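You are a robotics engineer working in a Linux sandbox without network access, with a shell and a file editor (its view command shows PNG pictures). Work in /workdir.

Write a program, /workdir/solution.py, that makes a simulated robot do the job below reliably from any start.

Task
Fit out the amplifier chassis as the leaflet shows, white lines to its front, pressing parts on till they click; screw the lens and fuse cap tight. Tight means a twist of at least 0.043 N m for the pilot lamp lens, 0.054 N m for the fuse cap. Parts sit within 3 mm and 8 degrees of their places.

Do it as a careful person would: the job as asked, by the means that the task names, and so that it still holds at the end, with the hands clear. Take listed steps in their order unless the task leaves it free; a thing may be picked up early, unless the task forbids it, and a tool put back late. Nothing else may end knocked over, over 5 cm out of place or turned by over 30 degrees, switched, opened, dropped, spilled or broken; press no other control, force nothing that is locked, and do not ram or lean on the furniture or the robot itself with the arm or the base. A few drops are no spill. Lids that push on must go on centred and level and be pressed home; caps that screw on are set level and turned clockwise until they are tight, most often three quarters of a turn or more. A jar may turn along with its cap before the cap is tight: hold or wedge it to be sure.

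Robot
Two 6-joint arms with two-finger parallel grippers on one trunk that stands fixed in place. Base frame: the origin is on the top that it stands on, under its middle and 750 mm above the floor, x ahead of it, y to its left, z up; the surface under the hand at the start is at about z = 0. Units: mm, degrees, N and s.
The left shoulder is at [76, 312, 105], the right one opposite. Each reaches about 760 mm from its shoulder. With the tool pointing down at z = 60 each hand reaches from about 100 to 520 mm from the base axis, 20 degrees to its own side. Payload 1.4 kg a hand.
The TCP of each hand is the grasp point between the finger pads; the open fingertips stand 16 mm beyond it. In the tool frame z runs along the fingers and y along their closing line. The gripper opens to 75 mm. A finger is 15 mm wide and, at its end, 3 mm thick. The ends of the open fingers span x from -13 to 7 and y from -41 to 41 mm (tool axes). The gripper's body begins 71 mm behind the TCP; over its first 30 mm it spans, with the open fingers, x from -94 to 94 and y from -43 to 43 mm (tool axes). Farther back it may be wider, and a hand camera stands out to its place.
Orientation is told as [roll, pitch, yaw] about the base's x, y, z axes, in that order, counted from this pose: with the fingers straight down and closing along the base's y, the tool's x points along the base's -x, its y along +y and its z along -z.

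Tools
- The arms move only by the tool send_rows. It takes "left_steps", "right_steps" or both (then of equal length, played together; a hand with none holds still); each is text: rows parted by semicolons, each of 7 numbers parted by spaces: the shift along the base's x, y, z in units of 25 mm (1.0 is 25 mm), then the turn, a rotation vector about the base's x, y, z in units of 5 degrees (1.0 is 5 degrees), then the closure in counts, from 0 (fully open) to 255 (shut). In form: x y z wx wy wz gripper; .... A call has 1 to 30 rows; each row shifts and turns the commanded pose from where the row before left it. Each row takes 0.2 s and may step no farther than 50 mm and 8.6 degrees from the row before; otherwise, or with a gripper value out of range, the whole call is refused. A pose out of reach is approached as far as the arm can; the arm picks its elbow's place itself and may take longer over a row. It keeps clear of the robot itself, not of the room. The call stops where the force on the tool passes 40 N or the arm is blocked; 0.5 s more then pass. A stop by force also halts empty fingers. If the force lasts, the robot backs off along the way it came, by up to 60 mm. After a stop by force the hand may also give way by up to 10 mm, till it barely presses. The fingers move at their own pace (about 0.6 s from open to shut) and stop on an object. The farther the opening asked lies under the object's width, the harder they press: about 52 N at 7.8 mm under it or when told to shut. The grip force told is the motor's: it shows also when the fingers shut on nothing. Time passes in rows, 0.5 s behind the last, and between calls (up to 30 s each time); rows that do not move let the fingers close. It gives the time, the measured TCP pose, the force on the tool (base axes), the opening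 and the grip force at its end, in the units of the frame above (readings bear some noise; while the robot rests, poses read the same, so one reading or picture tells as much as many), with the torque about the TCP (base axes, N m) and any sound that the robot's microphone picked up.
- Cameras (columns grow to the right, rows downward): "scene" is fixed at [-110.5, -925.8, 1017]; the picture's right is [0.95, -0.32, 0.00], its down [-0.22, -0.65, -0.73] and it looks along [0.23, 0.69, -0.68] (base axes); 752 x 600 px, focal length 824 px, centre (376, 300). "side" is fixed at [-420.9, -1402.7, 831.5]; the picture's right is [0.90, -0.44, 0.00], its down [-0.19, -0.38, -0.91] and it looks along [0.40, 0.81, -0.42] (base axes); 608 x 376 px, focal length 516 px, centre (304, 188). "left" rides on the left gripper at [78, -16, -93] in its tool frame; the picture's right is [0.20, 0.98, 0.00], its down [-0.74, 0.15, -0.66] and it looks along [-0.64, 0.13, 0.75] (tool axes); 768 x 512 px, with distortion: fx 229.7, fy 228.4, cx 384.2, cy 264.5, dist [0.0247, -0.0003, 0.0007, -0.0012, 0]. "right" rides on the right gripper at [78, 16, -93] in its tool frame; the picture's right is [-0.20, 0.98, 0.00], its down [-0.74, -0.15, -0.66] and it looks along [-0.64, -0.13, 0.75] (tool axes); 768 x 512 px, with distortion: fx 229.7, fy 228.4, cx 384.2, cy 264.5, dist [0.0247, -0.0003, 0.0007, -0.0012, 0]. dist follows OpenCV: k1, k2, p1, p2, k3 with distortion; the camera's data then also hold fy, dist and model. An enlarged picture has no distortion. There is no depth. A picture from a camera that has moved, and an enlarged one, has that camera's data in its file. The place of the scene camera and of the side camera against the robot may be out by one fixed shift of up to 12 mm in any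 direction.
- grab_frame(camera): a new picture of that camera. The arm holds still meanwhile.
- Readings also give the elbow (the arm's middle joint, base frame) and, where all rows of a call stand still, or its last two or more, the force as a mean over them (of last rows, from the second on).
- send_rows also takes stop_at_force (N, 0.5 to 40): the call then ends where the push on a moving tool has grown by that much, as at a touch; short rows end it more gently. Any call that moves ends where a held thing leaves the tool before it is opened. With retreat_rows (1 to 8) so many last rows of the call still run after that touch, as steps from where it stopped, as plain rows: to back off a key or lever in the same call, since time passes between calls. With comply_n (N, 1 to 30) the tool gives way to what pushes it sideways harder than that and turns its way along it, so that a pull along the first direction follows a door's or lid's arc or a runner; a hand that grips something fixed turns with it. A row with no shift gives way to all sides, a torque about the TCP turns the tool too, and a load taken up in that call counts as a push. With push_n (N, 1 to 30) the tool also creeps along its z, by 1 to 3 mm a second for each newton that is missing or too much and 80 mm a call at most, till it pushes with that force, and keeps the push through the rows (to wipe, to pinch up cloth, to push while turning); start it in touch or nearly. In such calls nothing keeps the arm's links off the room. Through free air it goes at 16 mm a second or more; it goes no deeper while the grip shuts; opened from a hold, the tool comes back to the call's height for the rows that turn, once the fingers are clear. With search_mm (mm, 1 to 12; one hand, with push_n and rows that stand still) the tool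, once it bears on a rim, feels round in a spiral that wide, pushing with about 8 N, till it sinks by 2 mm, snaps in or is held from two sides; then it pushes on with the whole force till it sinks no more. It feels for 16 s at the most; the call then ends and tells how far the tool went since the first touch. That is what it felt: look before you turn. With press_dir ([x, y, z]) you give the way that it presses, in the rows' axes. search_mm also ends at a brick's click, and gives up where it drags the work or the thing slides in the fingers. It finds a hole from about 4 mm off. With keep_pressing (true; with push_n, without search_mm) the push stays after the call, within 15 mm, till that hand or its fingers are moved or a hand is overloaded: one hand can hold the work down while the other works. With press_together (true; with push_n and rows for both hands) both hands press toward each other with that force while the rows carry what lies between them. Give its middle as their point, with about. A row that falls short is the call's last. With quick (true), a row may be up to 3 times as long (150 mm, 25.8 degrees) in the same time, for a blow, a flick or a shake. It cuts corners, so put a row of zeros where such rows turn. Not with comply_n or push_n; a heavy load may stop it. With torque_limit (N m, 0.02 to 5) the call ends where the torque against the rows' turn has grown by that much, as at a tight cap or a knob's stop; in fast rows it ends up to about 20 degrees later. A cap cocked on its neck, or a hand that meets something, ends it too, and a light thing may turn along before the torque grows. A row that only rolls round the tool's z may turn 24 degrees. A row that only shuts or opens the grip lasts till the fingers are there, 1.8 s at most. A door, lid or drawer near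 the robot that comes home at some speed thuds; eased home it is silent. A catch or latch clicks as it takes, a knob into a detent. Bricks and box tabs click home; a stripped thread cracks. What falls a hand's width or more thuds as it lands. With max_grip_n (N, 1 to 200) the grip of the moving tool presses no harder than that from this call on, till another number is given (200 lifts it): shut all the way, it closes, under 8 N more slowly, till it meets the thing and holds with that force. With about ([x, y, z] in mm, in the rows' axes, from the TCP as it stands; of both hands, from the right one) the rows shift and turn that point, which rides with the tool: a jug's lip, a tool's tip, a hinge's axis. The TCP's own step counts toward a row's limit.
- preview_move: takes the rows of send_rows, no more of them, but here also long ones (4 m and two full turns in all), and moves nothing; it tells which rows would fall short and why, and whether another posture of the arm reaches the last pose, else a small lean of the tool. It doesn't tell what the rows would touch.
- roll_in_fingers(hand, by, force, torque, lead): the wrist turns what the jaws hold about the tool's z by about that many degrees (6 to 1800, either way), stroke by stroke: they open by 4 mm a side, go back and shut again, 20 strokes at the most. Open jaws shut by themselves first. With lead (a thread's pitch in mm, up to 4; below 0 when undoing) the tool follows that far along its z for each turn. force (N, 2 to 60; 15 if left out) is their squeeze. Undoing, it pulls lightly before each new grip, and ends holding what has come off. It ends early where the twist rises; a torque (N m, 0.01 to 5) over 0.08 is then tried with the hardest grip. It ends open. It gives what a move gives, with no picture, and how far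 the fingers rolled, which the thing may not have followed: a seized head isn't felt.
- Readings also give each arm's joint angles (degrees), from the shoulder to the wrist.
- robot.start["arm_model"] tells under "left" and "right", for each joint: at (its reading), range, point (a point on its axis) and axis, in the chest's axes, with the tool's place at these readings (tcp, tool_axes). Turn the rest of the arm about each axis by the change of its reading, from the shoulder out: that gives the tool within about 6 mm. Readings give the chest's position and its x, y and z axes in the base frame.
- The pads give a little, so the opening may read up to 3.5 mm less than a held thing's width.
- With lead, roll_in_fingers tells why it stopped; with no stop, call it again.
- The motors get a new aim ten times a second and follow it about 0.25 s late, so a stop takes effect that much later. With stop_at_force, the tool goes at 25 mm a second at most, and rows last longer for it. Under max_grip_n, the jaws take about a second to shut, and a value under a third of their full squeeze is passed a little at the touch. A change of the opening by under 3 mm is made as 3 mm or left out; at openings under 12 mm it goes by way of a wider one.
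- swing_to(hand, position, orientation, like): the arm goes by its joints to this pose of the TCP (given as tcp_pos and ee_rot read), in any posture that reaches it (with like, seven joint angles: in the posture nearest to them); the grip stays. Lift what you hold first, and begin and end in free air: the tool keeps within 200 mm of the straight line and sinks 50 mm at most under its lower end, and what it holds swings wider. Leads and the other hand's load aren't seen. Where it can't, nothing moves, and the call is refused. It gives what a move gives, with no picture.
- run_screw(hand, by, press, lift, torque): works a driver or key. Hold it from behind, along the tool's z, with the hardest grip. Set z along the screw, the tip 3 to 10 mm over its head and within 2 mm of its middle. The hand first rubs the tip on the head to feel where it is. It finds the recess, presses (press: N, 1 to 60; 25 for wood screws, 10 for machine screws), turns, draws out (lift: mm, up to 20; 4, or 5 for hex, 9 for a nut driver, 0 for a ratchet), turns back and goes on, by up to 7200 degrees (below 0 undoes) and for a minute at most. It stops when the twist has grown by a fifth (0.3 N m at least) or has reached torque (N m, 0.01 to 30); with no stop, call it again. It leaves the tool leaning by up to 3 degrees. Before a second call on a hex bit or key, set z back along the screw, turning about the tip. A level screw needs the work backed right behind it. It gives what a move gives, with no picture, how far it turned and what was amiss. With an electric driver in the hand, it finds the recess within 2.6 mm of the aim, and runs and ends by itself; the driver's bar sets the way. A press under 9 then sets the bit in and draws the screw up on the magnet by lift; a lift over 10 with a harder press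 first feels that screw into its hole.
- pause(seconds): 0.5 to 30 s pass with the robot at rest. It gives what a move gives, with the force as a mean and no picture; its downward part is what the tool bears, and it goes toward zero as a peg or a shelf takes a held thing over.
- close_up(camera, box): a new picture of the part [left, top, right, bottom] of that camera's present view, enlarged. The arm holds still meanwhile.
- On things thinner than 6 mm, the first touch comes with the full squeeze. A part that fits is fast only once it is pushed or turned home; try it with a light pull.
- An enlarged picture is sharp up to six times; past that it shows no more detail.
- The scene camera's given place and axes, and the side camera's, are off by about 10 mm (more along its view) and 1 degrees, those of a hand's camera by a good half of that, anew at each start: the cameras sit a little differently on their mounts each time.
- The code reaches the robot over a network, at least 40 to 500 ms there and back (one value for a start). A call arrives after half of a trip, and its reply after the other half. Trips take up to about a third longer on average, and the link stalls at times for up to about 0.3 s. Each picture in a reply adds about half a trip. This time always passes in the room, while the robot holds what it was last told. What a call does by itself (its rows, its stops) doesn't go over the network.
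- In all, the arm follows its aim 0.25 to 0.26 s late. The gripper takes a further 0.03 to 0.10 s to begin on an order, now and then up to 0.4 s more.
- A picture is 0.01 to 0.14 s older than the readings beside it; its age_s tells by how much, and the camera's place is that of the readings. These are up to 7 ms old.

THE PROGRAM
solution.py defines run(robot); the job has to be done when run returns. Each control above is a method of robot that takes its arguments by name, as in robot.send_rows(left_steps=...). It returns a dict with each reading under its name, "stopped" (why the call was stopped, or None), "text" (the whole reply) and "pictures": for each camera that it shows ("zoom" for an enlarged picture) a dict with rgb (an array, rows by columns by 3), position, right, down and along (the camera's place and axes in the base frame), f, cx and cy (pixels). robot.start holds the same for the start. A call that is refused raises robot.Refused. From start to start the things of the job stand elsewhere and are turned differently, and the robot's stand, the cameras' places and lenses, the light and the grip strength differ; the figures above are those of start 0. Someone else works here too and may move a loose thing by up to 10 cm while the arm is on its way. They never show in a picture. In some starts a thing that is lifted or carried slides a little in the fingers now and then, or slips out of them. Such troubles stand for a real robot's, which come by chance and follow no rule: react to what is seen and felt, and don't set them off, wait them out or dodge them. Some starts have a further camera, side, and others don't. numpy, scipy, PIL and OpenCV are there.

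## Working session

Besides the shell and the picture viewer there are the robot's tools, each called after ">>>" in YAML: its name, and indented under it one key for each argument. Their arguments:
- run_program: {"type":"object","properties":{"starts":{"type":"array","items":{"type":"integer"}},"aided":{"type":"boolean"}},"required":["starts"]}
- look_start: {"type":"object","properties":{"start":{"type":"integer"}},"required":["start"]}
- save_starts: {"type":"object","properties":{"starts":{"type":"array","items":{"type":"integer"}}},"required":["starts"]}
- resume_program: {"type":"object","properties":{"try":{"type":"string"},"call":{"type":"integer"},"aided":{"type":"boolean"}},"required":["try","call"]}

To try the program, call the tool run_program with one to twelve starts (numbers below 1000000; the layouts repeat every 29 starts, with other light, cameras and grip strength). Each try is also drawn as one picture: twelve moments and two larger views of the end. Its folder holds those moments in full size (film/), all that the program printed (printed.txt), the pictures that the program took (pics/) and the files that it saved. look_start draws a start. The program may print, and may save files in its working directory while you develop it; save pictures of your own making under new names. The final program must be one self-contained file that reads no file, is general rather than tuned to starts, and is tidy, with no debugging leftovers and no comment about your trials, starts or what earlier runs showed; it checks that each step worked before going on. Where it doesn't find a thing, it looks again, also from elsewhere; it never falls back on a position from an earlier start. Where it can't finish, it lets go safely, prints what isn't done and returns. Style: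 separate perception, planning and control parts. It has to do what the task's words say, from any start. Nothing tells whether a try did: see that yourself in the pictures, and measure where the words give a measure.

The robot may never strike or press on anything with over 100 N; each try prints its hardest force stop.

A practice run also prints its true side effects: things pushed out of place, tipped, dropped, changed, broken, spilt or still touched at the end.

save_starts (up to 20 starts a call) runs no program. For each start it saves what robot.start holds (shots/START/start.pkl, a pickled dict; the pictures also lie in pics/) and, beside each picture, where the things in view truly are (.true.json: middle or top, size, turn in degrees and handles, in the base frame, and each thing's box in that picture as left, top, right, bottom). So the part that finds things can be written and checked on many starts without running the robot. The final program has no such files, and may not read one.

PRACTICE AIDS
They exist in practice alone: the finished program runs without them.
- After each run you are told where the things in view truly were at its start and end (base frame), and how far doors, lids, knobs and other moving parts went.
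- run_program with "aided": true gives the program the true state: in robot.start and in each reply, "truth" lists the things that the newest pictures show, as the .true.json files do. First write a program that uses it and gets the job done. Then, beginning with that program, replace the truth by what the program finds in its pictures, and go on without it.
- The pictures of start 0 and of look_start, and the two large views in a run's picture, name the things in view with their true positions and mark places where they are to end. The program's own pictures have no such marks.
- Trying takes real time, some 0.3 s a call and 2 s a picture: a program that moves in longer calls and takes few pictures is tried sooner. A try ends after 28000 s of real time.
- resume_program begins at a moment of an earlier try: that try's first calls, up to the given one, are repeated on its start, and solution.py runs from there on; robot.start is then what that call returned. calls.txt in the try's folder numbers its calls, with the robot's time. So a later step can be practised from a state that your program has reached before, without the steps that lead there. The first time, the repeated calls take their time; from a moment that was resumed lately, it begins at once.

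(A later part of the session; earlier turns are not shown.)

```bash
cd /workdir && cat src/a2_bench.py && grep -n "def find_again" -A70 src/*.py | head -160
```

```text
# ======================================================================================
# The workplace. All places are in the bench frame: its origin is on the table under the
# middle of the chassis, x points to the chassis's back, y to its left and z up. Where the
# bench stands against the robot is found anew at each start.
# ======================================================================================

MAT_TOP, CHASSIS_TOP = 9.0, 59.0
DESK = (-345.0, 330.0, -630.0, 750.0)
MAT = (-125.0, 92.0, -456.0, 456.0)
CHASSIS = (-85.0, 85.0, -200.0, 200.0)
STRIP = (-83.4, -37.6, -197.0, 197.0)
TRANSFORMERS = [((14.0, 72.0, -100.0, -40.0), 110.0), ((5.0, 80.0, -192.0, -110.0), 128.0)]
BIG_RACK, BIG_RACK_TOP = (52.0, 92.0, 228.0, 449.0), 24.6
SMALL_RACK, SMALL_RACK_TOP = (-4.8, 27.2, 232.0, 372.0), 21.2
BIG_HOLES = [vec(72.1, 251.0 + 58.0 * i, BIG_RACK_TOP) for i in range(4)]
SMALL_HOLES = [vec(11.2, 252.0 + 50.0 * i, SMALL_RACK_TOP) for i in range(3)]
FUSE_STAND = vec(-42.0, 247.0, 21.0)
OCTAL_SOCKETS = [vec(51, 140, 73), vec(51, 78, 73), vec(51, 16, 73), vec(-5, -4, 73)]
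NOVAL_SOCKETS = [vec(-3, 165, 67.2), vec(-3, 113, 67.2), vec(-3, 61, 67.2)]
SHAFTS = [vec(-59, 165 - 48 * i, 72) for i in range(5)]
PILOT_STUD = vec(-59, -95, 68)
FUSE_HOLDER = vec(-59, -160, 79)
LEAFLET_GUESS = vec(150, 20, 0)
LEAFLET_PICTURES = [[(-57.5, 22), (-57.5, 80), (-194.5, 80), (-194.5, 22)], [(87.5, 46), (71, 80), (-38, 57), (-22, 19)],
                    [(196.5, 40), (183.5, 67), (105.5, 50), (116.5, 22)]]


class Solid:
    """A box or, if round, a cylinder along its z; T is the pose of its middle."""

    def __init__(self, T, half, round=False, material="other"):
        self.T, self.half, self.round, self.material = T, vec(*half), round, material


def block(outline, top, bottom=-50.0, material="other"):
    x0, x1, y0, y1 = outline
    middle = ((x0 + x1) / 2, (y0 + y1) / 2, (top + bottom) / 2)
    return Solid(pose(p=middle), ((x1 - x0) / 2, (y1 - y0) / 2, (top - bottom) / 2), False, material)


def rod(a, b, radius):
    return Solid(pose(frame_on_axis(b - a), (a + b) / 2), (radius, radius, norm(b - a) / 2), True)


def post(top, radius):
    return rod(top * (1, 1, 0), top, radius)


def floors():
    """The table, and the board with the mat on it."""
    return [block((-900, 900, -1200, 1200), 0.0, material="table"), block(MAT, MAT_TOP, material="mat"),
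            block(np.add(MAT, (-3, 3, -3, 3)), MAT_TOP - 1.5, material="wood")]


def fixtures():
    solids = [block(CHASSIS, CHASSIS_TOP, material="steel"), block(STRIP, CHASSIS_TOP + 0.3, material="strip"),
              block(BIG_RACK, BIG_RACK_TOP, material="wood"), block(SMALL_RACK, SMALL_RACK_TOP, material="wood"),
              block(FUSE_STAND[[0, 0, 1, 1]] + (-12, 12, -12, 12), FUSE_STAND[2], material="wood"),
              *[block(outline, top) for outline, top in TRANSFORMERS], post(PILOT_STUD, 6.0), post(FUSE_HOLDER, 6.7)]
    solids += [post(p, 16.3) for p in OCTAL_SOCKETS] + [post(p, 10.6) for p in NOVAL_SOCKETS]
    return solids + [post(p, 3.2) for p in SHAFTS]


def fixture_balls():
    """Balls (x, y, z, radius) that cover the round fixtures and the racks' holes, which could be taken for parts."""
    posts = [solid for solid in fixtures() if solid.round]
    holes = [(*hole, 13.0) for hole in BIG_HOLES] + [(*hole, 9.0) for hole in SMALL_HOLES]
    return np.array(holes + [(*s.T[:2, 3], z, s.half[0] + 1) for s in posts for z in np.linspace(CHASSIS_TOP + 3, 2 * s.half[2], 3)])


def leaflet_pose(x, y, turn):
    """The leaflet leans back behind the chassis; its origin is the middle of its lower edge."""
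    return pose(rot(EZ * turn) @ rot(EY * 20), (x, y, 0))


def leaflet_solid(T=None):
    """The room that the leaflet takes up at a pose or, as long as that is not known, anywhere that it may stand."""
    if T is None:
        return Solid(leaflet_pose(105, 20, 0) @ pose(p=(70, 0, 150)), (70, 240, 170))
    return Solid(T @ pose(p=(30, 0, 150)), (37, 217, 167))


def furniture():
    return [block((188, 330, 374, 491), 90.0), block((141, 190, 395, 475), 39.5, 35.5),  # label printer, its tray
            block((205, 330, 268, 348), 120.0),  # stapler
            block((56, 122, 529, 720), 28.0), block((118, 330, 529, 720), 52.0), block((66, 106, 540, 720), 33.0),  # scale
            block((-74, 40, 544, 700), 80.0),  # carton
            block((100, 215, -402, -227), 42.0), block((215, 330, -402, -227), 70.0),  # calculator
            block((126.5, 330, -700, -455.5), 42.5),  # desk tray
            block((DESK[1], 500, -900, 900), 900.0), block((-900, 500, DESK[3], 900), 900.0)]  # walls


class Room:
    """A set of solids that tells distances and lines of sight."""

    def __init__(self, solids):
        self.solids = list(solids)
        self.into = np.array([inv(s.T) for s in self.solids])
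        self.R = self.into[:, :3, :3].transpose(2, 1, 0).reshape(3, -1)
        self.p = self.into[:, :3, 3].T
        self.half = np.array([s.half for s in self.solids]).T
        self.round = np.array([s.round for s in self.solids])

    def _local(self, points):
        return (points @ self.R).reshape(len(points), *self.p.shape) + self.p

    @staticmethod
    def _distance(local, half, round):
        """Signed distances of points, given in their solids' own axes along the second dimension."""
        c = np.abs(local)
        x = np.where(round, np.hypot(c[:, 0], c[:, 1]), c[:, 0]) - half[0]
        y = np.where(round, x, c[:, 1] - half[1])
        z = c[:, 2] - half[2]
        outside = np.maximum(x, 0) ** 2 + np.maximum(y, 0) ** 2 * ~round + np.maximum(z, 0) ** 2
        return np.sqrt(outside) + np.minimum(np.maximum(np.maximum(x, y), z), 0)

    def distances(self, points):
        """The signed distance of each point (rows) from each solid (columns)."""
        return self._distance(self._local(points), self.half, self.round)

    def least_distance(self, poses, groups, enough):
        """For each pose of a body made of groups of balls, its distance from the room, if less than enough."""
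        middles = groups[..., :3].mean(1)
        sizes = (np.linalg.norm(groups[..., :3] - middles[:, None], axis=-1) + groups[..., 3]).max(1)
        least = np.full(len(poses), float(enough))
        for first in range(0, len(poses), 200):
            T = poses[first:first + 200]
            rough = self.distances((middles @ T[:, :3, :3].transpose(0, 2, 1) + T[:, None, :3, 3]).reshape(-1, 3))
            n, group, solid = np.nonzero(rough.reshape(len(T), len(groups), -1) < sizes[:, None] + enough)
            into = self.into[solid] @ T[n]
            local = into[:, :3, :3] @ groups[group, :, :3].transpose(0, 2, 1) + into[:, :3, 3:]
            fine = self._distance(local, self.half[:, solid, None], self.round[solid, None]) - groups[group, :, 3]
            np.minimum.at(least, first + n, fine.min(1))
        return least

    def _entries(self, starts, ways, shrink):
        """Where along each way (rows) it enters each solid (columns), taken as a box; infinite if it does not."""
        a = self._local(starts).astype(np.float32)
        d = (ways @ self.R).reshape(len(ways), 3, -1).astype(np.float32) + 1e-9
        half = np.maximum(self.half - shrink, 0.1).astype(np.float32)
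        half[:2] *= np.where(self.round, 0.9, 1.0)
        t0, t1 = (-half - a) / d, (half - a) / d
        enter, leave = np.minimum(t0, t1).max(1), np.maximum(t0, t1).min(1)
        return np.where((enter < leave) & (leave > 0), enter, np.inf)

    def hides(self, eye, points):
        """Whether a solid stands between the eye and each point."""
        return self._entries(points, eye - points, 1.0).min(1) < 1

    def cast(self, start, ways):
        """Which solid each ray from a point meets first, and how far along its way."""
        entries = np.concatenate([self._entries(start[None], ways[i:i + 2000], 0.0) for i in range(0, len(ways), 2000)])
        return entries.argmin(1), entries.min(1)
src/e_find.py:227:def find_again(part, scan, ground, others):
src/e_find.py-228-    """Brings a resting part's pose up to date from a close picture; False if it is not there."""
src/e_find.py-229-    kind = part.kind
src/e_find.py-230-    if is_in_stand(part) and find_in_place(part, [scan]):
src/e_find.py-231-        return True
src/e_find.py-232-    options = [settled(part, [scan], ground, 2.5, 4, (0, 1), 80)]
src/e_find.py-233-    if likeness(options[0], [scan]) < 0.6:
src/e_find.py-234-        options += candidates(kind, 1, [square(part.middle, 27.1)], [scan], ground)
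src/e_find.py-235-    best = max(options, key=lambda option: option.score)
src/e_find.py-236-    if kind is FUSE:  # its ends are alike
src/e_find.py-237-        best = placed(kind, best.middle, best.axis * np.sign(best.axis @ (part.axis + 2 * EZ)), part.T[:3, 0])
src/e_find.py-238-    elif not kind.pins[0]:
src/e_find.py-239-        best = right_way_round(best, part, scan, ground)
src/e_find.py-240-    enough = CONVINCING if norm(best.middle - part.middle) < 8 else CERTAIN
src/e_find.py-241-    merit = likeness(best, [scan])
src/e_find.py-242-    if merit < enough or any(overlap(best, other) > 7 for other in others):
src/e_find.py-243-        return False
src/e_find.py-244-    part.likeness = max(part.likeness, merit)
src/e_find.py-245-    best = settled(best, [scan], ground, 0.8, 2, (2,), 80)
src/e_find.py-246-    part.line_seen &= norm(best.middle - part.middle) < 4
src/e_find.py-247-    part.T = pose(frame_on_axis(best.axis, part.T[:3, 0]), best.T[:3, 3])
src/e_find.py-248-    find_line(part, [scan])
src/e_find.py-249-    return True
src/e_find.py-250-
src/e_find.py-251-
src/e_find.py-252-def find_in_hand(part, tool, scan):
src/e_find.py-253-    """Brings a held part's pose up to date from a picture; gives whether it has clearly slid."""
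src/e_find.py-254-    kind, R = part.kind, tool[:3, :3]
src/e_find.py-255-    to_middle = (part.middle - apply(tool, 6 * EZ)) @ part.axis
src/e_find.py-256-    pivot, leans = part.middle - to_middle * part.axis, np.array([cross(R[:, 1], part.axis), R[:, 1]])
src/e_find.py-257-
src/e_find.py-258-    def fit(spread, sharpnesses):
src/e_find.py-259-        def poses(changes):
src/e_find.py-260-            axes = unit(part.axis + np.radians(changes[:, 3:]) @ leans)
src/e_find.py-261-            return pivot + changes[:, :3] @ R.T + to_middle * axes, axes
src/e_find.py-262-
src/e_find.py-263-        def score(changes):
src/e_find.py-264-            return scan.evidence(kind, *poses(changes), sharpness)[0] - 2 * np.sum((changes / spread) ** 2, 1)
src/e_find.py-265-
src/e_find.py-266-        start = np.zeros(5)
src/e_find.py-267-        for step, sharpness in enumerate(sharpnesses):
src/e_find.py-268-            start = start + best_guess(lambda c: score(start + c), np.diag(spread) * 0.5 ** step, 300, 4, 100)[0]
src/e_find.py-269-        (middle,), (axis,) = poses(start[None])
src/e_find.py-270-        return placed(kind, middle, axis, part.T[:3, 0], float(score(start[None])[0]))
src/e_find.py-271-
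src/e_find.py-272-    swing = 1.0 if kind.length > 35 else 0.1  # a picture does not tell how a short part leans
src/e_find.py-273-    near = vec(1.2, 1.8, 0.9, 1.6 * swing, 0.6 * swing)
src/e_find.py-274-    kept = max(fit(near, (1, 2)), fit(near, (2, 2)), key=lambda option: option.score)
src/e_find.py-275-    moved = fit(vec(5, 1.8, 7, 3.5 * swing, 0.6 * swing), (0, 1, 2))
src/e_find.py-276-    slid = (moved.score - kept.score) * max(likeness(moved, [scan]), 0) > 0.33 * max(kept.score, 40)
src/e_find.py-277-    before, cannot_turn = part.T, part.line_seen and kind.pins[0] and not slid
src/e_find.py-278-    part.T = (moved if slid else kept).T
src/e_find.py-279-    find_line(part, [scan])
src/e_find.py-280-    if cannot_turn and part.line_seen and 5 < angle_between(before[:3, 0], part.T[:3, 0]) < 20:  # misled by a finger's edge
src/e_find.py-281-        part.T = before
src/e_find.py-282-    return slid
src/e_find.py-283-
src/e_find.py-284-
src/e_find.py-285-def line_evidence(part, scan, angles, shifts):
src/e_find.py-286-    """For the white line at each angle round a part (rows) and shifted aside (columns):
src/e_find.py-287-    how strongly it shows there, and how well that place is seen. Near the part's outline it counts as unseen."""
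src/e_find.py-288-    (h0, r0), (h1, r1), inner, outer, contrast = part.kind.line
src/e_find.py-289-    out = np.array([part.T[:3, :3] @ level(a) for a in angles])[:, None, None, None]
src/e_find.py-290-    aside, on_side = np.cross(part.axis, out), h0 != h1
src/e_find.py-291-    heights, radii = (np.linspace(a, b, 7)[:, None, None] for a, b in ((h0, h1), (r0, r1)))
src/e_find.py-292-    across = vec(-outer, -inner, inner, outer)[:, None] + shifts[:, None, None, None] * (not on_side)
src/e_find.py-293-    points = part.T[:3, 3] + heights * part.axis + (radii - on_side * across ** 2 / (2 * r1)) * out + across * aside
src/e_find.py-294-    white, seen = scan.whiteness(points)
src/e_find.py-295-    toward = unit(scan.view.eye - points)
src/e_find.py-296-    facing = np.sum(toward * (unit(out + across / r1 * aside) if on_side else part.axis), -1)
src/e_find.py-297-    if on_side:
```

```bash
cd /workdir && sed -n 1,226p src/e_find.py
```

```text
# ======================================================================================
# Perception: finding the parts, their exact poses and their white lines
# ======================================================================================


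CONVINCING = 0.31  # the likeness that tells a part from whatever else is on the bench
CERTAIN = 0.55  # the likeness that needs no second look
EXPECTED = 0.24  # the likeness that is enough at the one place where a part belongs


class Ground:
    """The height of what a part can rest on, all over the bench, and the room where none can come to rest."""

    CORNER, SIZE = vec(-260, -640), (520, 1280)

    def __init__(self):
        x, y = np.meshgrid(*[corner + 0.5 + np.arange(size) for corner, size in zip(self.CORNER, self.SIZE)], indexing="ij")
        self.map = np.zeros(self.SIZE, np.float32)
        for solid in floors() + fixtures():
            dx, dy = np.abs(x - solid.T[0, 3]), np.abs(y - solid.T[1, 3])
            over = np.hypot(dx, dy) < solid.half[0] if solid.round else (dx < solid.half[0]) & (dy < solid.half[1])
            self.map[over] = np.maximum(self.map[over], solid.T[2, 3] + solid.half[2])
        self.barred = Room(furniture() + [block(CHASSIS, CHASSIS_TOP)] + [block(outline, 900.0) for outline, _ in TRANSFORMERS])
        for holes, radius in ((BIG_HOLES, 12.5), (SMALL_HOLES, 8.5), ([FUSE_STAND], 6.0)):
            for hole in holes:
                self.map[np.hypot(x - hole[0], y - hole[1]) < radius] = MAT_TOP

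    def under(self, points):
        cells = np.clip(points[..., :2] - self.CORNER, 0, np.subtract(self.SIZE, 1)).astype(int)
        return self.map[cells[..., 0], cells[..., 1]]

    def gap(self, kind, middles, axes):
        """How far each pose of a part hangs over the ground; below zero it is sunk in."""
        down = unit(axes * axes[:, 2:] - EZ + 1e-4 * EX)
        points = hull_of(kind) @ np.stack([down, np.cross(axes, down), axes], 1) + middles[:, None]
        return (points[..., 2] - self.under(points)).min(1)


@functools.lru_cache(maxsize=None)
def hull_of(kind):
    """Points on a part's surface, counted from its middle."""
    rings = [(h, r) for h, r, _ in kind.outline if r > 0.55 * kind.radius or h == 0]
    if kind.glass:
        rings += [(h, kind.glass[2]) for h in np.linspace(*kind.glass[:2], 5)]
    rings += [((h0 + h1) / 2 + d, r0) for (h0, r0, _), (h1, r1, _) in zip(kind.outline, kind.outline[1:]) if h1 - h0 > 40 for d in (-15, 0, 15)]
    return np.array([r * level(a) + (h - kind.length / 2) * EZ for h, r in rings for a in (0, 60, -60, 180)])


def support_for(kind, middles, axes, scans, sharpness):
    """How much the pictures speak for each pose, per picture that shows it."""
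    total, shown, _ = np.sum([scan.evidence(kind, middles, axes, sharpness) for scan in scans], 0)
    return total / (shown + 0.4)


def shading(part, scan):
    """How much the brightness varies across a lying part; zero if that is not in sight."""
    side = unit(cross(part.axis, scan.view.eye - part.middle))
    along, across = np.linspace(-0.35, 0.35, 9) * part.kind.length, np.linspace(-0.72, 0.72, 11) * part.kind.radius
    white, seen = scan.whiteness(part.middle + along[:, None, None] * part.axis + across[:, None] * side)
    rows = white[seen.min(1) > 0]
    return np.ptp(np.median(rows, 0)) if len(rows) > 1 else 0.0


def likeness(part, scans):
    """How much the pictures speak for a part, per millimetre of its edges; over CONVINCING it is there.

    A lying shield differs from a strip of paper or of bare table mainly by its shading."""
    total, _, length = np.sum([scan.evidence(part.kind, part.middle[None], part.axis[None], 1) for scan in scans], 0)
    flat = part.kind is SHIELD and part.tilt > 60 and 0 < max(shading(part, scan) for scan in scans) < 0.2
    return float(total[0] / (length[0] + 25)) - 0.35 * flat


def can_be(part, scans, ground):
    """Whether a pose is worth weighing: a part can rest there and, if it is a lying shield, its shading is in sight."""
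    return (ground.barred.distances(part.middle[None]).min() > 0.4 * part.kind.radius
            and (part.kind is not SHIELD or not 60 < part.tilt < 120 or any(shading(part, scan) for scan in scans)))


def echo(part, scans):
    """The likeness that a lying part also has one length farther on, as it has along any plain strip."""
    shifts = [way * part.kind.length * part.axis for way in (1, -1) if part.tilt > 70]
    return max([0.0] + [likeness(Part(part.kind, shifted(part.T, shift)), scans) for shift in shifts])


def refine(part, scans, ground, shift, lean, sharpnesses, draws=120):
    """A resting part, moved by about this shift and lean (toward its x and y) to where it fits the pictures best."""
    kind, middle, R, lean = part.kind, part.middle, part.T[:3, :3], np.radians(lean) * np.ones(2)
    for sharpness in sharpnesses:
        def poses(changes):
            return middle + changes[:, :3], unit(R[:, 2] + changes[:, 3:] @ R[:, :2].T)

        def score(changes):
            middles, axes = poses(changes)
            gap = ground.gap(kind, middles, axes)
            return support_for(kind, middles, axes, scans, sharpness) - 0.25 * kind.length * np.log(1 + (gap / 2) ** 2)

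        change, fit = best_guess(score, np.diag(vec(shift, shift, shift / 2, *lean)), 2 * draws, 4, draws)
        (middle,), (axis,) = poses(change[None])
        R, shift, lean = frame_on_axis(axis, R[:, 0]), shift * 0.4, lean * 0.4
    return placed(kind, middle, axis, R[:, 0], fit)


def settled(part, scans, ground, shift, lean, sharpnesses, draws=120):
    """Like refine, but a part is taken to stand upright or to lie flat unless the pictures clearly deny it."""
    kind = part.kind
    free = refine(part, scans, ground, shift, lean, sharpnesses, draws)
    if abs(free.tilt - 90 - 57 * kind.droop) < 12:
        true = placed(kind, free.middle, level(heading(free.axis)) - kind.droop * EZ, EZ)
        true = refine(true, scans, ground, shift / 2, (0, lean / 2), sharpnesses, draws // 2)
    elif abs(free.tilt - 90) > 65:
        axis = np.sign(free.axis[2]) * EZ
        true = placed(kind, free.middle + 0.3 * kind.length * axis[2] * (free.axis - axis), axis, free.T[:3, 0])
        true = refine(true, scans, ground, max(shift / 2, angle_between(axis, free.axis) / 8), 0, sharpnesses, draws // 2)
        if not kind.pins[0]:
            return true
    else:
        return free
    true.score *= 1.15
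    return max(free, true, key=lambda p: p.score)


def rough_poses(kind, spots, ground):
    """Every way that a part may stand, lean or lie over these spots, as middles and axes."""
    axes = [EZ] + [level(a) for a in range(0, 360, 20 if kind.length > 30 else 30)]
    axes += [unit(level(a) + steep * EZ) for steep in (1, 2.6) for a in range(0, 360, 45) if kind.pins[0]]
    axes = np.repeat(axes, len(spots), 0)
    middles = np.resize(spots, axes.shape)
    feet = middles - axes * kind.length * 0.4
    level_with = np.where(axes[:, 2] > 0.1, ground.under(feet), np.minimum(ground.under(middles), (ground.under(feet) + ground.under(2 * middles - feet)) / 2 + 5))
    middles[:, 2] = level_with + np.abs(axes[:, 2]) * kind.length / 2 + np.hypot(axes[:, 0], axes[:, 1]) * kind.radius * (1 - 0.6 * axes[:, 2])
    return middles, axes


def square(middle, half):
    return middle[0] - half, middle[0] + half, middle[1] - half, middle[1] + half


def candidates(kind, count, areas, scans, ground):
    """The most likely poses of a kind of part at so many places within areas, fitted to the pictures."""
    spots = np.array([(x, y, 10.0) for x0, x1, y0, y1 in areas for x in np.arange(x0, x1, 4.5) for y in np.arange(y0, y1, 4.5)])
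    spots[:, 2] += ground.under(spots)
    spots = spots[ground.barred.distances(spots).min(1) > 0]
    worth = np.array([scan.worth(spots) for scan in scans]) if len(spots) else np.zeros((len(scans), 0))
    middles, axes = [], []
    for i, scan in enumerate(scans):
        own = spots[(worth.argmax(0) == i) & (worth[i] > 0)]
        if len(own):
            m, a = rough_poses(kind, own, ground)
            score = np.concatenate([scan.evidence(kind, m[k:k + 1500], a[k:k + 1500], 0)[0] for k in range(0, len(m), 1500)])
            best = np.argsort(-score)[:len(score) // 40 + 20]
            middles.append(m[best])
            axes.append(a[best])
    if not middles:
        return []
    middles, axes = np.concatenate(middles), np.concatenate(axes)
    score = support_for(kind, middles, axes, scans, 0)
    found = []
    for _ in range(count):
        if score.max() < 5:
            break
        near = np.linalg.norm(middles - middles[score.argmax()], axis=1) < 9 + 0.25 * kind.length
        local, tried = score * near, []
        while len(tried) < 4 and local.max() > 0.45 * score.max():
            k = local.argmax()
            tried.append(refine(placed(kind, middles[k], axes[k]), scans, ground, 3.5, 10 * (axes[k, 2] < 1), [0], 40))
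            local[axes @ axes[k] > 0.75] = 0
        found += [settled(part, scans, ground, 1.6, 5, [1], 60) for part in sorted(tried, key=lambda p: -p.score)[:2]]
        score[near] = 0
    return found


def overlap(a, b):
    """How deep two parts are sunk into each other."""
    balls = a.balls()
    return float((balls[:, 3] - Room(b.solids()).distances(balls[:, :3]).min(1)).max())


def find_parts(wanted, areas, scans, ground, known=()):
    """Up to the wanted number of each kind of part within areas, other than the known ones.

    The most convincing is taken first, and what it hides no longer speaks for any other."""
    options = [part for kind, count in wanted.items() if count for part in candidates(kind, count + 3, areas, scans, ground)]
    found, wanted = [], dict(wanted)
    while True:
        options = [part for part in options if wanted[part.kind] and can_be(part, scans, ground)
                   and all(overlap(part, other) < 5 for other in found[-1:] or known)]
        merits = [likeness(part, scans) for part in options]
        merits = [part.score * min(merit - echo(part, scans), 0.8) if merit > CONVINCING else 0 for part, merit in zip(options, merits)]
        if max(merits, default=0) < 8:
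            return found and found + find_parts(wanted, areas, scans, ground, [*known, *found])
        part = settled(options[np.argmax(merits)], scans, ground, 1.2, 3, (1, 2), 80)
        part.likeness = likeness(part, scans)
        find_line(part, scans)
        found.append(part)
        wanted[part.kind] -= 1
        for scan in scans:
            scan.cover(part.balls())


def find_in_place(part, scans):
    """Whether the pictures show an upright part just where it is thought to be; looks for its white line there."""
    def score(shifts):
        return support_for(part.kind, part.middle + shifts, np.tile(EZ, (len(shifts), 1)), scans, 1)

    seen = Part(part.kind, shifted(part.T, best_guess(score, np.diag(vec(1.2, 1.2, 0.6)), 150, 3, 60)[0]))
    find_line(seen, scans)
    if seen.line_seen:
        part.T[:3, :3], part.line_seen = seen.T[:3, :3], True
    return likeness(seen, scans) > EXPECTED


def is_in_stand(part):
    return part.kind is FUSE and not part.history and len(part.failures) < 3 and norm((part.middle - FUSE_STAND)[:2]) < 1


def right_way_round(found, known, scan, ground):
    """Of a pose and its reverse, the one that a picture speaks for. From the side a standing part's ends
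    do not show, so it stays the way round that it was known to be."""
    reverse = settled(placed(found.kind, found.middle, -found.axis), [scan], ground, 1.2, 2, (1,), 50)
    if abs(found.axis[2]) > 0.85 and unit(scan.view.eye - found.middle)[2] < 0.45:
        return reverse if reverse.axis @ known.axis > 0.7 else found
    return reverse if reverse.score > found.score + (16 if found.tilt < 30 else 4) else found
```

```bash
cd /workdir && cat src/j_job.py
```

```text
# ======================================================================================
# Control: taking, putting down and fitting the parts
# ======================================================================================

HOVER = 7.0
TIGHT = 0.1  # N m; well over what the lens and the cap need
SCREW_GRIP, END_GRIP, FULL_GRIP = {LENS: 18, CAP: 32}, 20, 200  # N
# How a part is rubbed over a rim, try after try: the strokes' heading, half their length, half their spread, the force.
RUBS = ((0, 7.5, 2.8, 1.5), (90, 7.5, 3.6, 1.5), (45, 9, 4.2, 0.7), (135, 9, 4.2, 2.5), (0, 9, 5.5, 1.0))


def is_askew(part):
    """Whether a part's white line has been seen to point too far from the front."""
    return part.line_seen and abs(wrap(heading(part.T[:3, 0]) - 180)) > 7.5


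def zigzag(angle, stroke, spread):
    return [stroke * (abs((i + 2) % 8 - 4) / 2 - 1) * level(angle) + spread * (i / 13 - 1) * level(angle + 90) for i in range(27)]


class Job:
    def __init__(self, robot):
        self.cell, self.seats = Cell(robot), seats_in_order()
        self.whim, self.stumped = 0.0, 0

    # -- choosing

    def planner(self, part, seat, spare=12.0):
        cell = self.cell
        rooms = {arm: Room(cell.things(arm, part) + cell.other(arm).solids(cell.other(arm).rest_posture)) for arm in cell.arms}
        return Planner(rooms, cell.ground, part, seat, self.whim, spare)

    def loose(self, kind):
        return [part for part in self.cell.parts if part.kind is kind and not part.fitted]

    def choose_end(self, part, seat):
        """Either end of a lying fuse may become its top; takes the one by which it is better brought to its seat."""
        options = []
        for T in [placed(part.kind, part.middle, way * part.axis, EZ).T for way in (1, -1)]:
            part.T = T
            options.append((self.planner(part, seat).to_seat().cost, T))
        part.T = min(options, key=lambda option: option[0])[1]

    def choose(self, seat):
        """The next move toward filling a seat."""
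        self.cell.forget_mirages()
        if not self.loose(seat.kind) and not self.cell.find_missing(seat.kind):
            raise GiveUp(f"no {seat.kind.name} is to be seen")
        for part in self.loose(seat.kind):
            if part.lies_low:
                self.choose_end(part, seat)

        def planners(spare=12.0):
            return [self.planner(part, seat, spare) for part in self.loose(seat.kind)]

        def reaching(spare):
            return [planner.reach_in(endwise) for endwise in (False, True) for planner in planners(spare)]

        move = (next_move(planners()) or next_move(planners(), [Planner.nudged_free]) or next_move(reaching(12.0))
                or next_move(reaching(7.0)) or next_move(planners(), [Planner.nudged_anyhow]))
        if move is None:
            self.stumped += 1
            for part in self.loose(seat.kind):
                self.cell.look_round_for(part)
            raise (Setback if self.stumped < 6 else GiveUp)(f"no way is found to take a {seat.kind.name}")
        return move

    def allows(self, move, tool):
        """Whether the hand that makes a move can be at a pose."""
        arm, cell = move.arm, self.cell
        clearance, q = Clearance(arm.model, Room(cell.things(arm, move.part)), move.opening), arm.model.joints(tool)
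        return arm.kinematics.margin(q) > 2.5 and clearance.of_arm(q) > -1.5

    # -- taking

    def grip(self, move, harder=1.0):
        arm, kind = move.arm, move.part.kind
        endwise = move.gap == kind.length
        arm.grip(move.part, harder * (END_GRIP if endwise else SCREW_GRIP.get(kind, FULL_GRIP)))
        if not (0.85 if endwise else 0.55) * move.gap < arm.gap < max(move.gap, 2 * kind.radius) + 3:
            move.part.doubts += 2 * (arm.gap < 2)
            arm.release(move.opening)
            raise Setback(f"the fingers did not close on the {kind.name}")

    def approach(self, move):
        """Brings the hand before the part and has a close look; gives the tool's pose on the part,
        or None if the move has to be planned anew."""
        arm, part, cell = move.arm, move.part, self.cell
        back = pose(p=-way_back(part.kind, move.grip) * EZ)
        before = Part(part.kind, part.T)
        vouched, part.vouched = part.vouched, False
        cell.rest(cell.other(arm))
        if not cell.come_before(arm, part, part.T @ move.grip @ back, move.opening) and not vouched:
            cell.look_round_for(part)
            return None
        if move.seated and part.kind.line and not part.line_seen:
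            part.line_hidden = not cell.look_for_line(arm, part)
            return None
        tool = shifted(turned(before.T, rotvec(align(before.axis, part.axis)), before.middle), part.middle - before.middle) @ move.grip
        if (norm(part.middle - before.middle) > 8 or angle_between(part.axis, before.axis) > 12
                or not self.allows(move, tool) or not self.allows(move, move.tool_at_end(inv(tool) @ part.T))):
            return None
        arm.aim = arm.read
        arm.glide(tool @ back)
        return tool

    def nudge(self, move, tool):
        """Moves a lying part with the closed fingertips."""
        arm, part, before = move.arm, move.part, move.part.T
        part.nudges.append((part.middle, unit(move.place[:3, 3] - before[:3, 3])))
        first, *others = [shifted(tool, shift) for shift in move.stroke]
        if arm.close_in(first):
            arm.glide(*others, stride=2.0)
        part.T = move.place
        self.cell.get_clear(arm)
        self.cell.get_sight_of(arm, part)
        if not self.cell.look_again(arm, part):
            part.T = before
            if not self.cell.look_again(arm, part):
                self.cell.look_round_for(part)
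        if part.blocked_ways:
            part.failures.append((arm.name, tool))

    def take(self, move, tool):
        """Grips and lifts the part."""
        arm, part = move.arm, move.part
        try:
            if not arm.close_in(tool):
                raise Setback(f"the fingers met something on their way to the {part.kind.name}")
            if part.lies_low:
                arm.glide(shifted(tool, -2 * GRAZE * EZ), stride=2.0)
            self.grip(move)
        except Setback:
            part.failures.append((arm.name, tool))
            raise
        part.line_seen, part.line_hidden = part.line_seen and part.tilt < 30, False
        part.history.append(part.T)
        part.likeness, part.doubts = 1.0, 0
        arm.glide(*way_out(self.cell.clearance(arm), arm.tool, part), stride=6.0)

    # -- putting down

    def bring(self, move, height):
        """Carries the part to this height over its place and looks at it; gives the tool's pose for the place."""
        arm = move.arm
        self.cell.travel(arm, arm.posture(shifted(move.tool_at_end(arm.held), height * EZ)))
        self.cell.look_in_hand(arm)
        tool = move.tool_at_end(arm.held)
        if not self.allows(move, tool):
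            raise Setback(f"the {move.part.kind.name} has slid in the fingers")
        arm.aim = arm.read
        return tool

    def let_go(self, move, gently=False):
        arm = move.arm
        back = way_back(move.part.kind, inv(arm.held))
        arm.release(move.opening, gently)
        away = arm.aimed @ pose(p=-back * EZ)
        if arm.reaches(away):
            arm.glide(away)
        else:
            self.cell.get_clear(arm)

    def touch_down(self, arm, tool, deepest):
        """Aims at a pose and then ever deeper till the held part bears on something, and leaves it resting there."""
        arm.glide(tool, stride=4.0)
        for depth in range(4, deepest + 1, 4):
            before = arm.tool[2, 3]
            arm.glide(shifted(tool, -depth * EZ), stride=4.0)
            if arm.tool[2, 3] > before - 2:
                break
        arm.glide(shifted(tool, (arm.tool[2, 3] - tool[2, 3] - 0.3) * EZ))

    def park(self, move):
        self.touch_down(move.arm, self.bring(move, 14.0), 20)
        self.let_go(move, gently=True)

    def put_down(self, arm, seat):
        """Puts a held part down wherever its present hold allows."""
        self.cell.get_clear(arm)
        self.cell.look_in_hand(arm)
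        planner = self.planner(arm.part, seat).take_only_by([(arm, inv(arm.held), 0.0)])
        move = next_move([planner], (Planner.upright, Planner.laid_down))
        if move is None:
            raise Setback(f"no place is found for the {arm.part.kind.name}")
        self.park(move)

    # -- fitting

    def is_caught(self, arm, tool_at):
        """Whether something round the held part keeps it from going to and fro, and it has not climbed out of that."""
        height = arm.part.T[2, 3]
        middle, way, ends = tool_at(height + 1.2), level(heading(arm.tool[:3, 0])), []
        for side in (7, -7):
            arm.glide(shifted(middle, side * way), stride=5.0)
            ends.append(arm.part.T[:3, 3] @ way)
        arm.glide(middle, shifted(middle, -5 * EZ), stride=5.0)
        return ends[0] - ends[1] < 6.5 and arm.part.T[2, 3] < height + 2

    def slip_past(self, arm, tool_at, seat, rim, wary):
        """Lowers the held part onto a rim and rubs it to and fro there till it sinks; gives whether it has.

        If wary, its height alone is not trusted to tell that it has sunk at once."""
        part = arm.part
        arm.glide(tool_at(rim - 7), stride=3.5)
        touch, facing = part.T[2, 3], heading(arm.tool[:3, 0])
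        sunk = (touch < rim - 4.8 and not wary) or (touch < rim - 1.8 and self.is_caught(arm, tool_at))
        for angle, stroke, spread, force in RUBS:
            if not sunk:
                arm.rub([shifted(tool_at(touch), shift) for shift in zigzag(facing + angle, stroke, spread) + [0 * EX]], force)
                sunk = part.T[2, 3] < touch - 2.7 or (part.T[2, 3] < rim - 1.8 and self.is_caught(arm, tool_at))
        return (sunk or self.is_caught(arm, tool_at)) and norm((part.T[:3, 3] - seat.place)[:2]) < part.kind.radius + 2

    def press_home(self, arm, tool_at, seat):
        """Presses ever harder till the part clicks; gives whether it has."""
        for force in (12, 20, 28, 35, 41, 47):
            if arm.clicked or not arm.press(arm.posture(tool_at(arm.part.T[2, 3])), force):
                break
        arm.glide(tool_at(max(arm.part.T[2, 3], seat.home)))
        return arm.clicked

    def sweep(self, move, tool, seat):
        """How far the open hand can turn about a seat's axis from a pose, backward and forward."""
        arm = move.arm
        hand = Clearance(arm.model, Room(self.cell.things(arm, move.part)), move.opening - 4)

        def free(angle):
            T = turned(tool, angle * EZ, seat.place)
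            return arm.kinematics.margin(arm.model.joints(T)) > 5 and hand.of_hand(T) > min(hand.of_hand(tool) - 0.5, 2.0)

        first, last = (next((angle for angle in range(0, 240 * way, 4 * way) if not free(angle + 4 * way)), 240 * way) for way in (1, -1))
        if first - last < 36:
            raise Setback(f"there is no room to turn the {move.part.kind.name}")
        return first, last

    def screw(self, move, tool_at, seat):
        """Turns the part clockwise, stroke by stroke, till it is tight; gives whether it is."""
        arm, part = move.arm, move.part
        start = arm.part.T[2, 3]
        first, last = self.sweep(move, tool_at(seat.home + 1), seat)
        angle, done = 0.0, 0.0

        def height(done):
            return max(start - seat.lead * done / 360, seat.home)

        def at(angle, done, over=0.0):
            return turned(tool_at(height(done) + over), angle * EZ, seat.place)

        while done < 2400:
            stops = 0
            while angle > last + 8 and stops < 2:
                push = -4.0 if done < 300 else -2.0
                stopped = arm.twist([at(a, done + angle - a, push) for a in np.arange(angle - 6, last - 1, -6)], TIGHT)
                turn = (angle - heading((arm.tool @ inv(tool_at(0)))[:3, 0]) + 30) % 360 - 30
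                angle, done = angle - turn, done + turn
                if not stopped:
                    break
                stops = stops + 1 if turn < 20 else 1
            arm.glide(at(angle, done))
            if stops == 2:
                return done > 300
            arm.release(move.opening - 4)
            arm.glide(*[at(a, done, 3.0) for a in np.linspace(angle, first, math.ceil((first - angle) / 8.2) + 1)], at(first, done))
            arm.settle(at(first, done), 1.0, 2)
            part.T, angle = seat.pose(height(done)), first
            self.grip(move, 1 if done < 1400 else 1.5)
        return False

    def lower(self, arm, tool_at, end):
        self.touch_down(arm, tool_at(end), 4)
        return arm.part.T[2, 3] < end + 4

    def make_fast(self, move, tool_at, seat):
        if seat.lead:
            return self.screw(move, tool_at, seat)
        return self.press_home(move.arm, tool_at, seat) if seat.pressed else self.lower(move.arm, tool_at, move.place[2, 3])

    def is_stuck(self, arm, tool_at):
        """Pulls lightly at the held part; gives whether it stays where it is."""
        height = arm.part.T[2, 3]
        for pull, give in ((8, 3.0), (13, 4.5)):
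            arm.glide(tool_at(height + pull), stride=3.0)
            if arm.part.T[2, 3] > height + give:
                return False
        arm.glide(tool_at(height))
        return True

    def grip_anew(self, move, tool_at):
        """Lets a part that is wedged on its seat right itself, and grips it again."""
        arm, part = move.arm, move.part
        arm.release(arm.gap + 6)
        arm.settle(tool_at(part.T[2, 3]))
        self.grip(move)

    def fit(self, move, seat):
        """Brings the held part to its seat and makes it fast there."""
        arm, part, end = move.arm, move.part, move.place[2, 3]
        if seat.lead:
            back = self.sweep(move, move.tool_at_end(arm.held), seat)[0]
            move.place = turned(move.place, (back - 4) * EZ, seat.place)
        for wary in (seat.lead > 0, True):
            tool = self.bring(move, seat.clear + HOVER - end)
            if part.kind.line and not part.line_seen:
                raise Setback(f"the {part.kind.name}'s white line is not to be seen")

            def tool_at(height):
                return shifted(tool, (height - end) * EZ)

            arm.glide(tool_at(seat.clear + 3))
            arm.settle(tool_at(seat.clear + 3))
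            arm.clicked = False
            fast = all(self.slip_past(arm, tool_at, seat, rim, wary) for rim in seat.rims) and self.make_fast(move, tool_at, seat)
            if not fast and part.T[2, 3] < seat.rims[0] - 1.5 and self.is_stuck(arm, tool_at):
                self.grip_anew(move, tool_at)
                fast = self.make_fast(move, tool_at, seat) or (part.T[2, 3] < seat.home + 2.5 and self.is_stuck(arm, tool_at))
            if fast:
                self.let_go(move)
                part.T, part.fitted = pose(rot(EZ * heading(part.T[:3, 0])), seat.pose(seat.home)[:3, 3]), True
                self.check(arm, part)
                if not (is_askew(part) and self.take_back(move, tool)):
                    return
            self.draw_off(arm, tool_at, seat)
        part.line_seen = False
        raise Setback(f"the {part.kind.name} does not go onto the {seat.name}")

    def take_back(self, move, tool):
        """Grips a part again that has just been let go on its seat; gives whether it has."""
        arm, part = move.arm, move.part
        try:
            self.cell.travel(arm, arm.posture(tool @ pose(p=-way_back(part.kind, move.grip) * EZ)), move.opening)
            if arm.close_in(tool):
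                self.grip(move)
        except Setback as setback:
            print(f"{part.kind.name}: {setback}")
        part.fitted = arm.part is None
        return not part.fitted

    def draw_off(self, arm, tool_at, seat):
        """Lifts the held part off a seat that it does not sit rightly on, pulling ever harder if it has to."""
        for pull in range(0, 49, 12):
            went = arm.pull(tool_at(seat.clear + HOVER + pull))
            if arm.part.T[2, 3] > seat.clear - 2:
                return
            if not went:
                break
        arm.glide(tool_at(arm.part.T[2, 3]))
        arm.release(arm.gap + 12)
        raise GiveUp(f"the {seat.kind.name} is stuck on the {seat.name}, but does not sit rightly")

    def check(self, arm, part):
        """Sees that a part has stayed on its seat, and how it is turned; it counts as loose again if it is found elsewhere."""
        cell, there, part.line_seen = self.cell, False, False
        for lean in (None, *LEANS[1:]):
            if lean is None or cell.aim(arm, part.middle, 190, lean):
                there |= find_in_place(part, [cell.look_at(arm, part)])
                if there and (not part.kind.line or part.line_seen and not is_askew(part)):
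                    return
        if not there:
            known, part.line_seen = list(cell.parts), False
            cell.look_round_for(part)
            if not any(other.kind is part.kind and norm(other.middle - part.middle) > 12 for other in cell.parts if other not in known):
                cell.parts = known

    # -- the whole job

    def recover(self, seat):
        """Gets both hands empty and into free air after a setback."""
        for arm in self.cell.arms:
            part = arm.part
            if part and arm.gap < 0.5 * arm.held_gap:
                arm.part = None
                self.cell.look_round_for(part)
            elif part:
                self.put_down(arm, seat)
            else:
                self.cell.get_clear(arm)

    def fill(self, seat):
        self.whim, self.stumped, troubled = 0.0, 0, False
        for _ in range(32):
            try:
                if troubled:
                    self.recover(seat)
                troubled = False
                move = self.choose(seat)
                tool = self.approach(move)
                if tool is None:
                    self.whim += 0.2
                elif move.stroke is not None:
                    self.nudge(move, tool)
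                else:
                    self.take(move, tool)
                    self.fit(move, seat) if move.seated else self.park(move)
                if move.part.fitted and is_askew(move.part):
                    raise GiveUp(f"the white line of the {seat.kind.name} on the {seat.name} is not to the front")
                if move.part.fitted and move.part in self.cell.parts:
                    return
            except Setback as setback:
                print(f"{seat.kind.name}: {setback}")
                self.whim, troubled = self.whim + 0.7, True
        raise GiveUp(f"the {seat.kind.name} could not be fitted")

    def run(self):
        self.cell.unfold()
        for arm in self.cell.arms:
            self.cell.survey(arm)
        for arm in self.cell.arms:
            self.cell.complete_survey(arm)
        while self.seats:
            self.fill(self.seats[0])
            self.seats.pop(0)

    def drop_off(self, arm):
        """Lowers the held part straight down onto whatever is there, and lets go."""
        self.touch_down(arm, arm.tool, 200)
        arm.release(arm.gap + 12)
        arm.glide(shifted(arm.aimed, 30 * EZ))

    def finish(self):
        """Lets go safely of what is still held, and takes the hands away."""
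        for arm in self.cell.arms:
            steps = [lambda: arm.part and self.put_down(arm, self.seats[0]), lambda: arm.part and self.drop_off(arm),
                     lambda: self.cell.rest(arm)]
            for step in steps:
                try:
                    step()
                except Setback as setback:
                    print(f"While clearing away: {setback}.")


def run(robot):
    cv2.setNumThreads(1)
    job = Job(robot)
    try:
        job.run()
    except Exception as reason:  # whatever has stopped the job, the hands have to let go safely
        print(f"Stopped: {reason}.")
    job.finish()
    print("Not done: " + "; ".join(f"{seat.kind.name} on the {seat.name}" for seat in job.seats) if job.seats else "All parts are fitted.")
```

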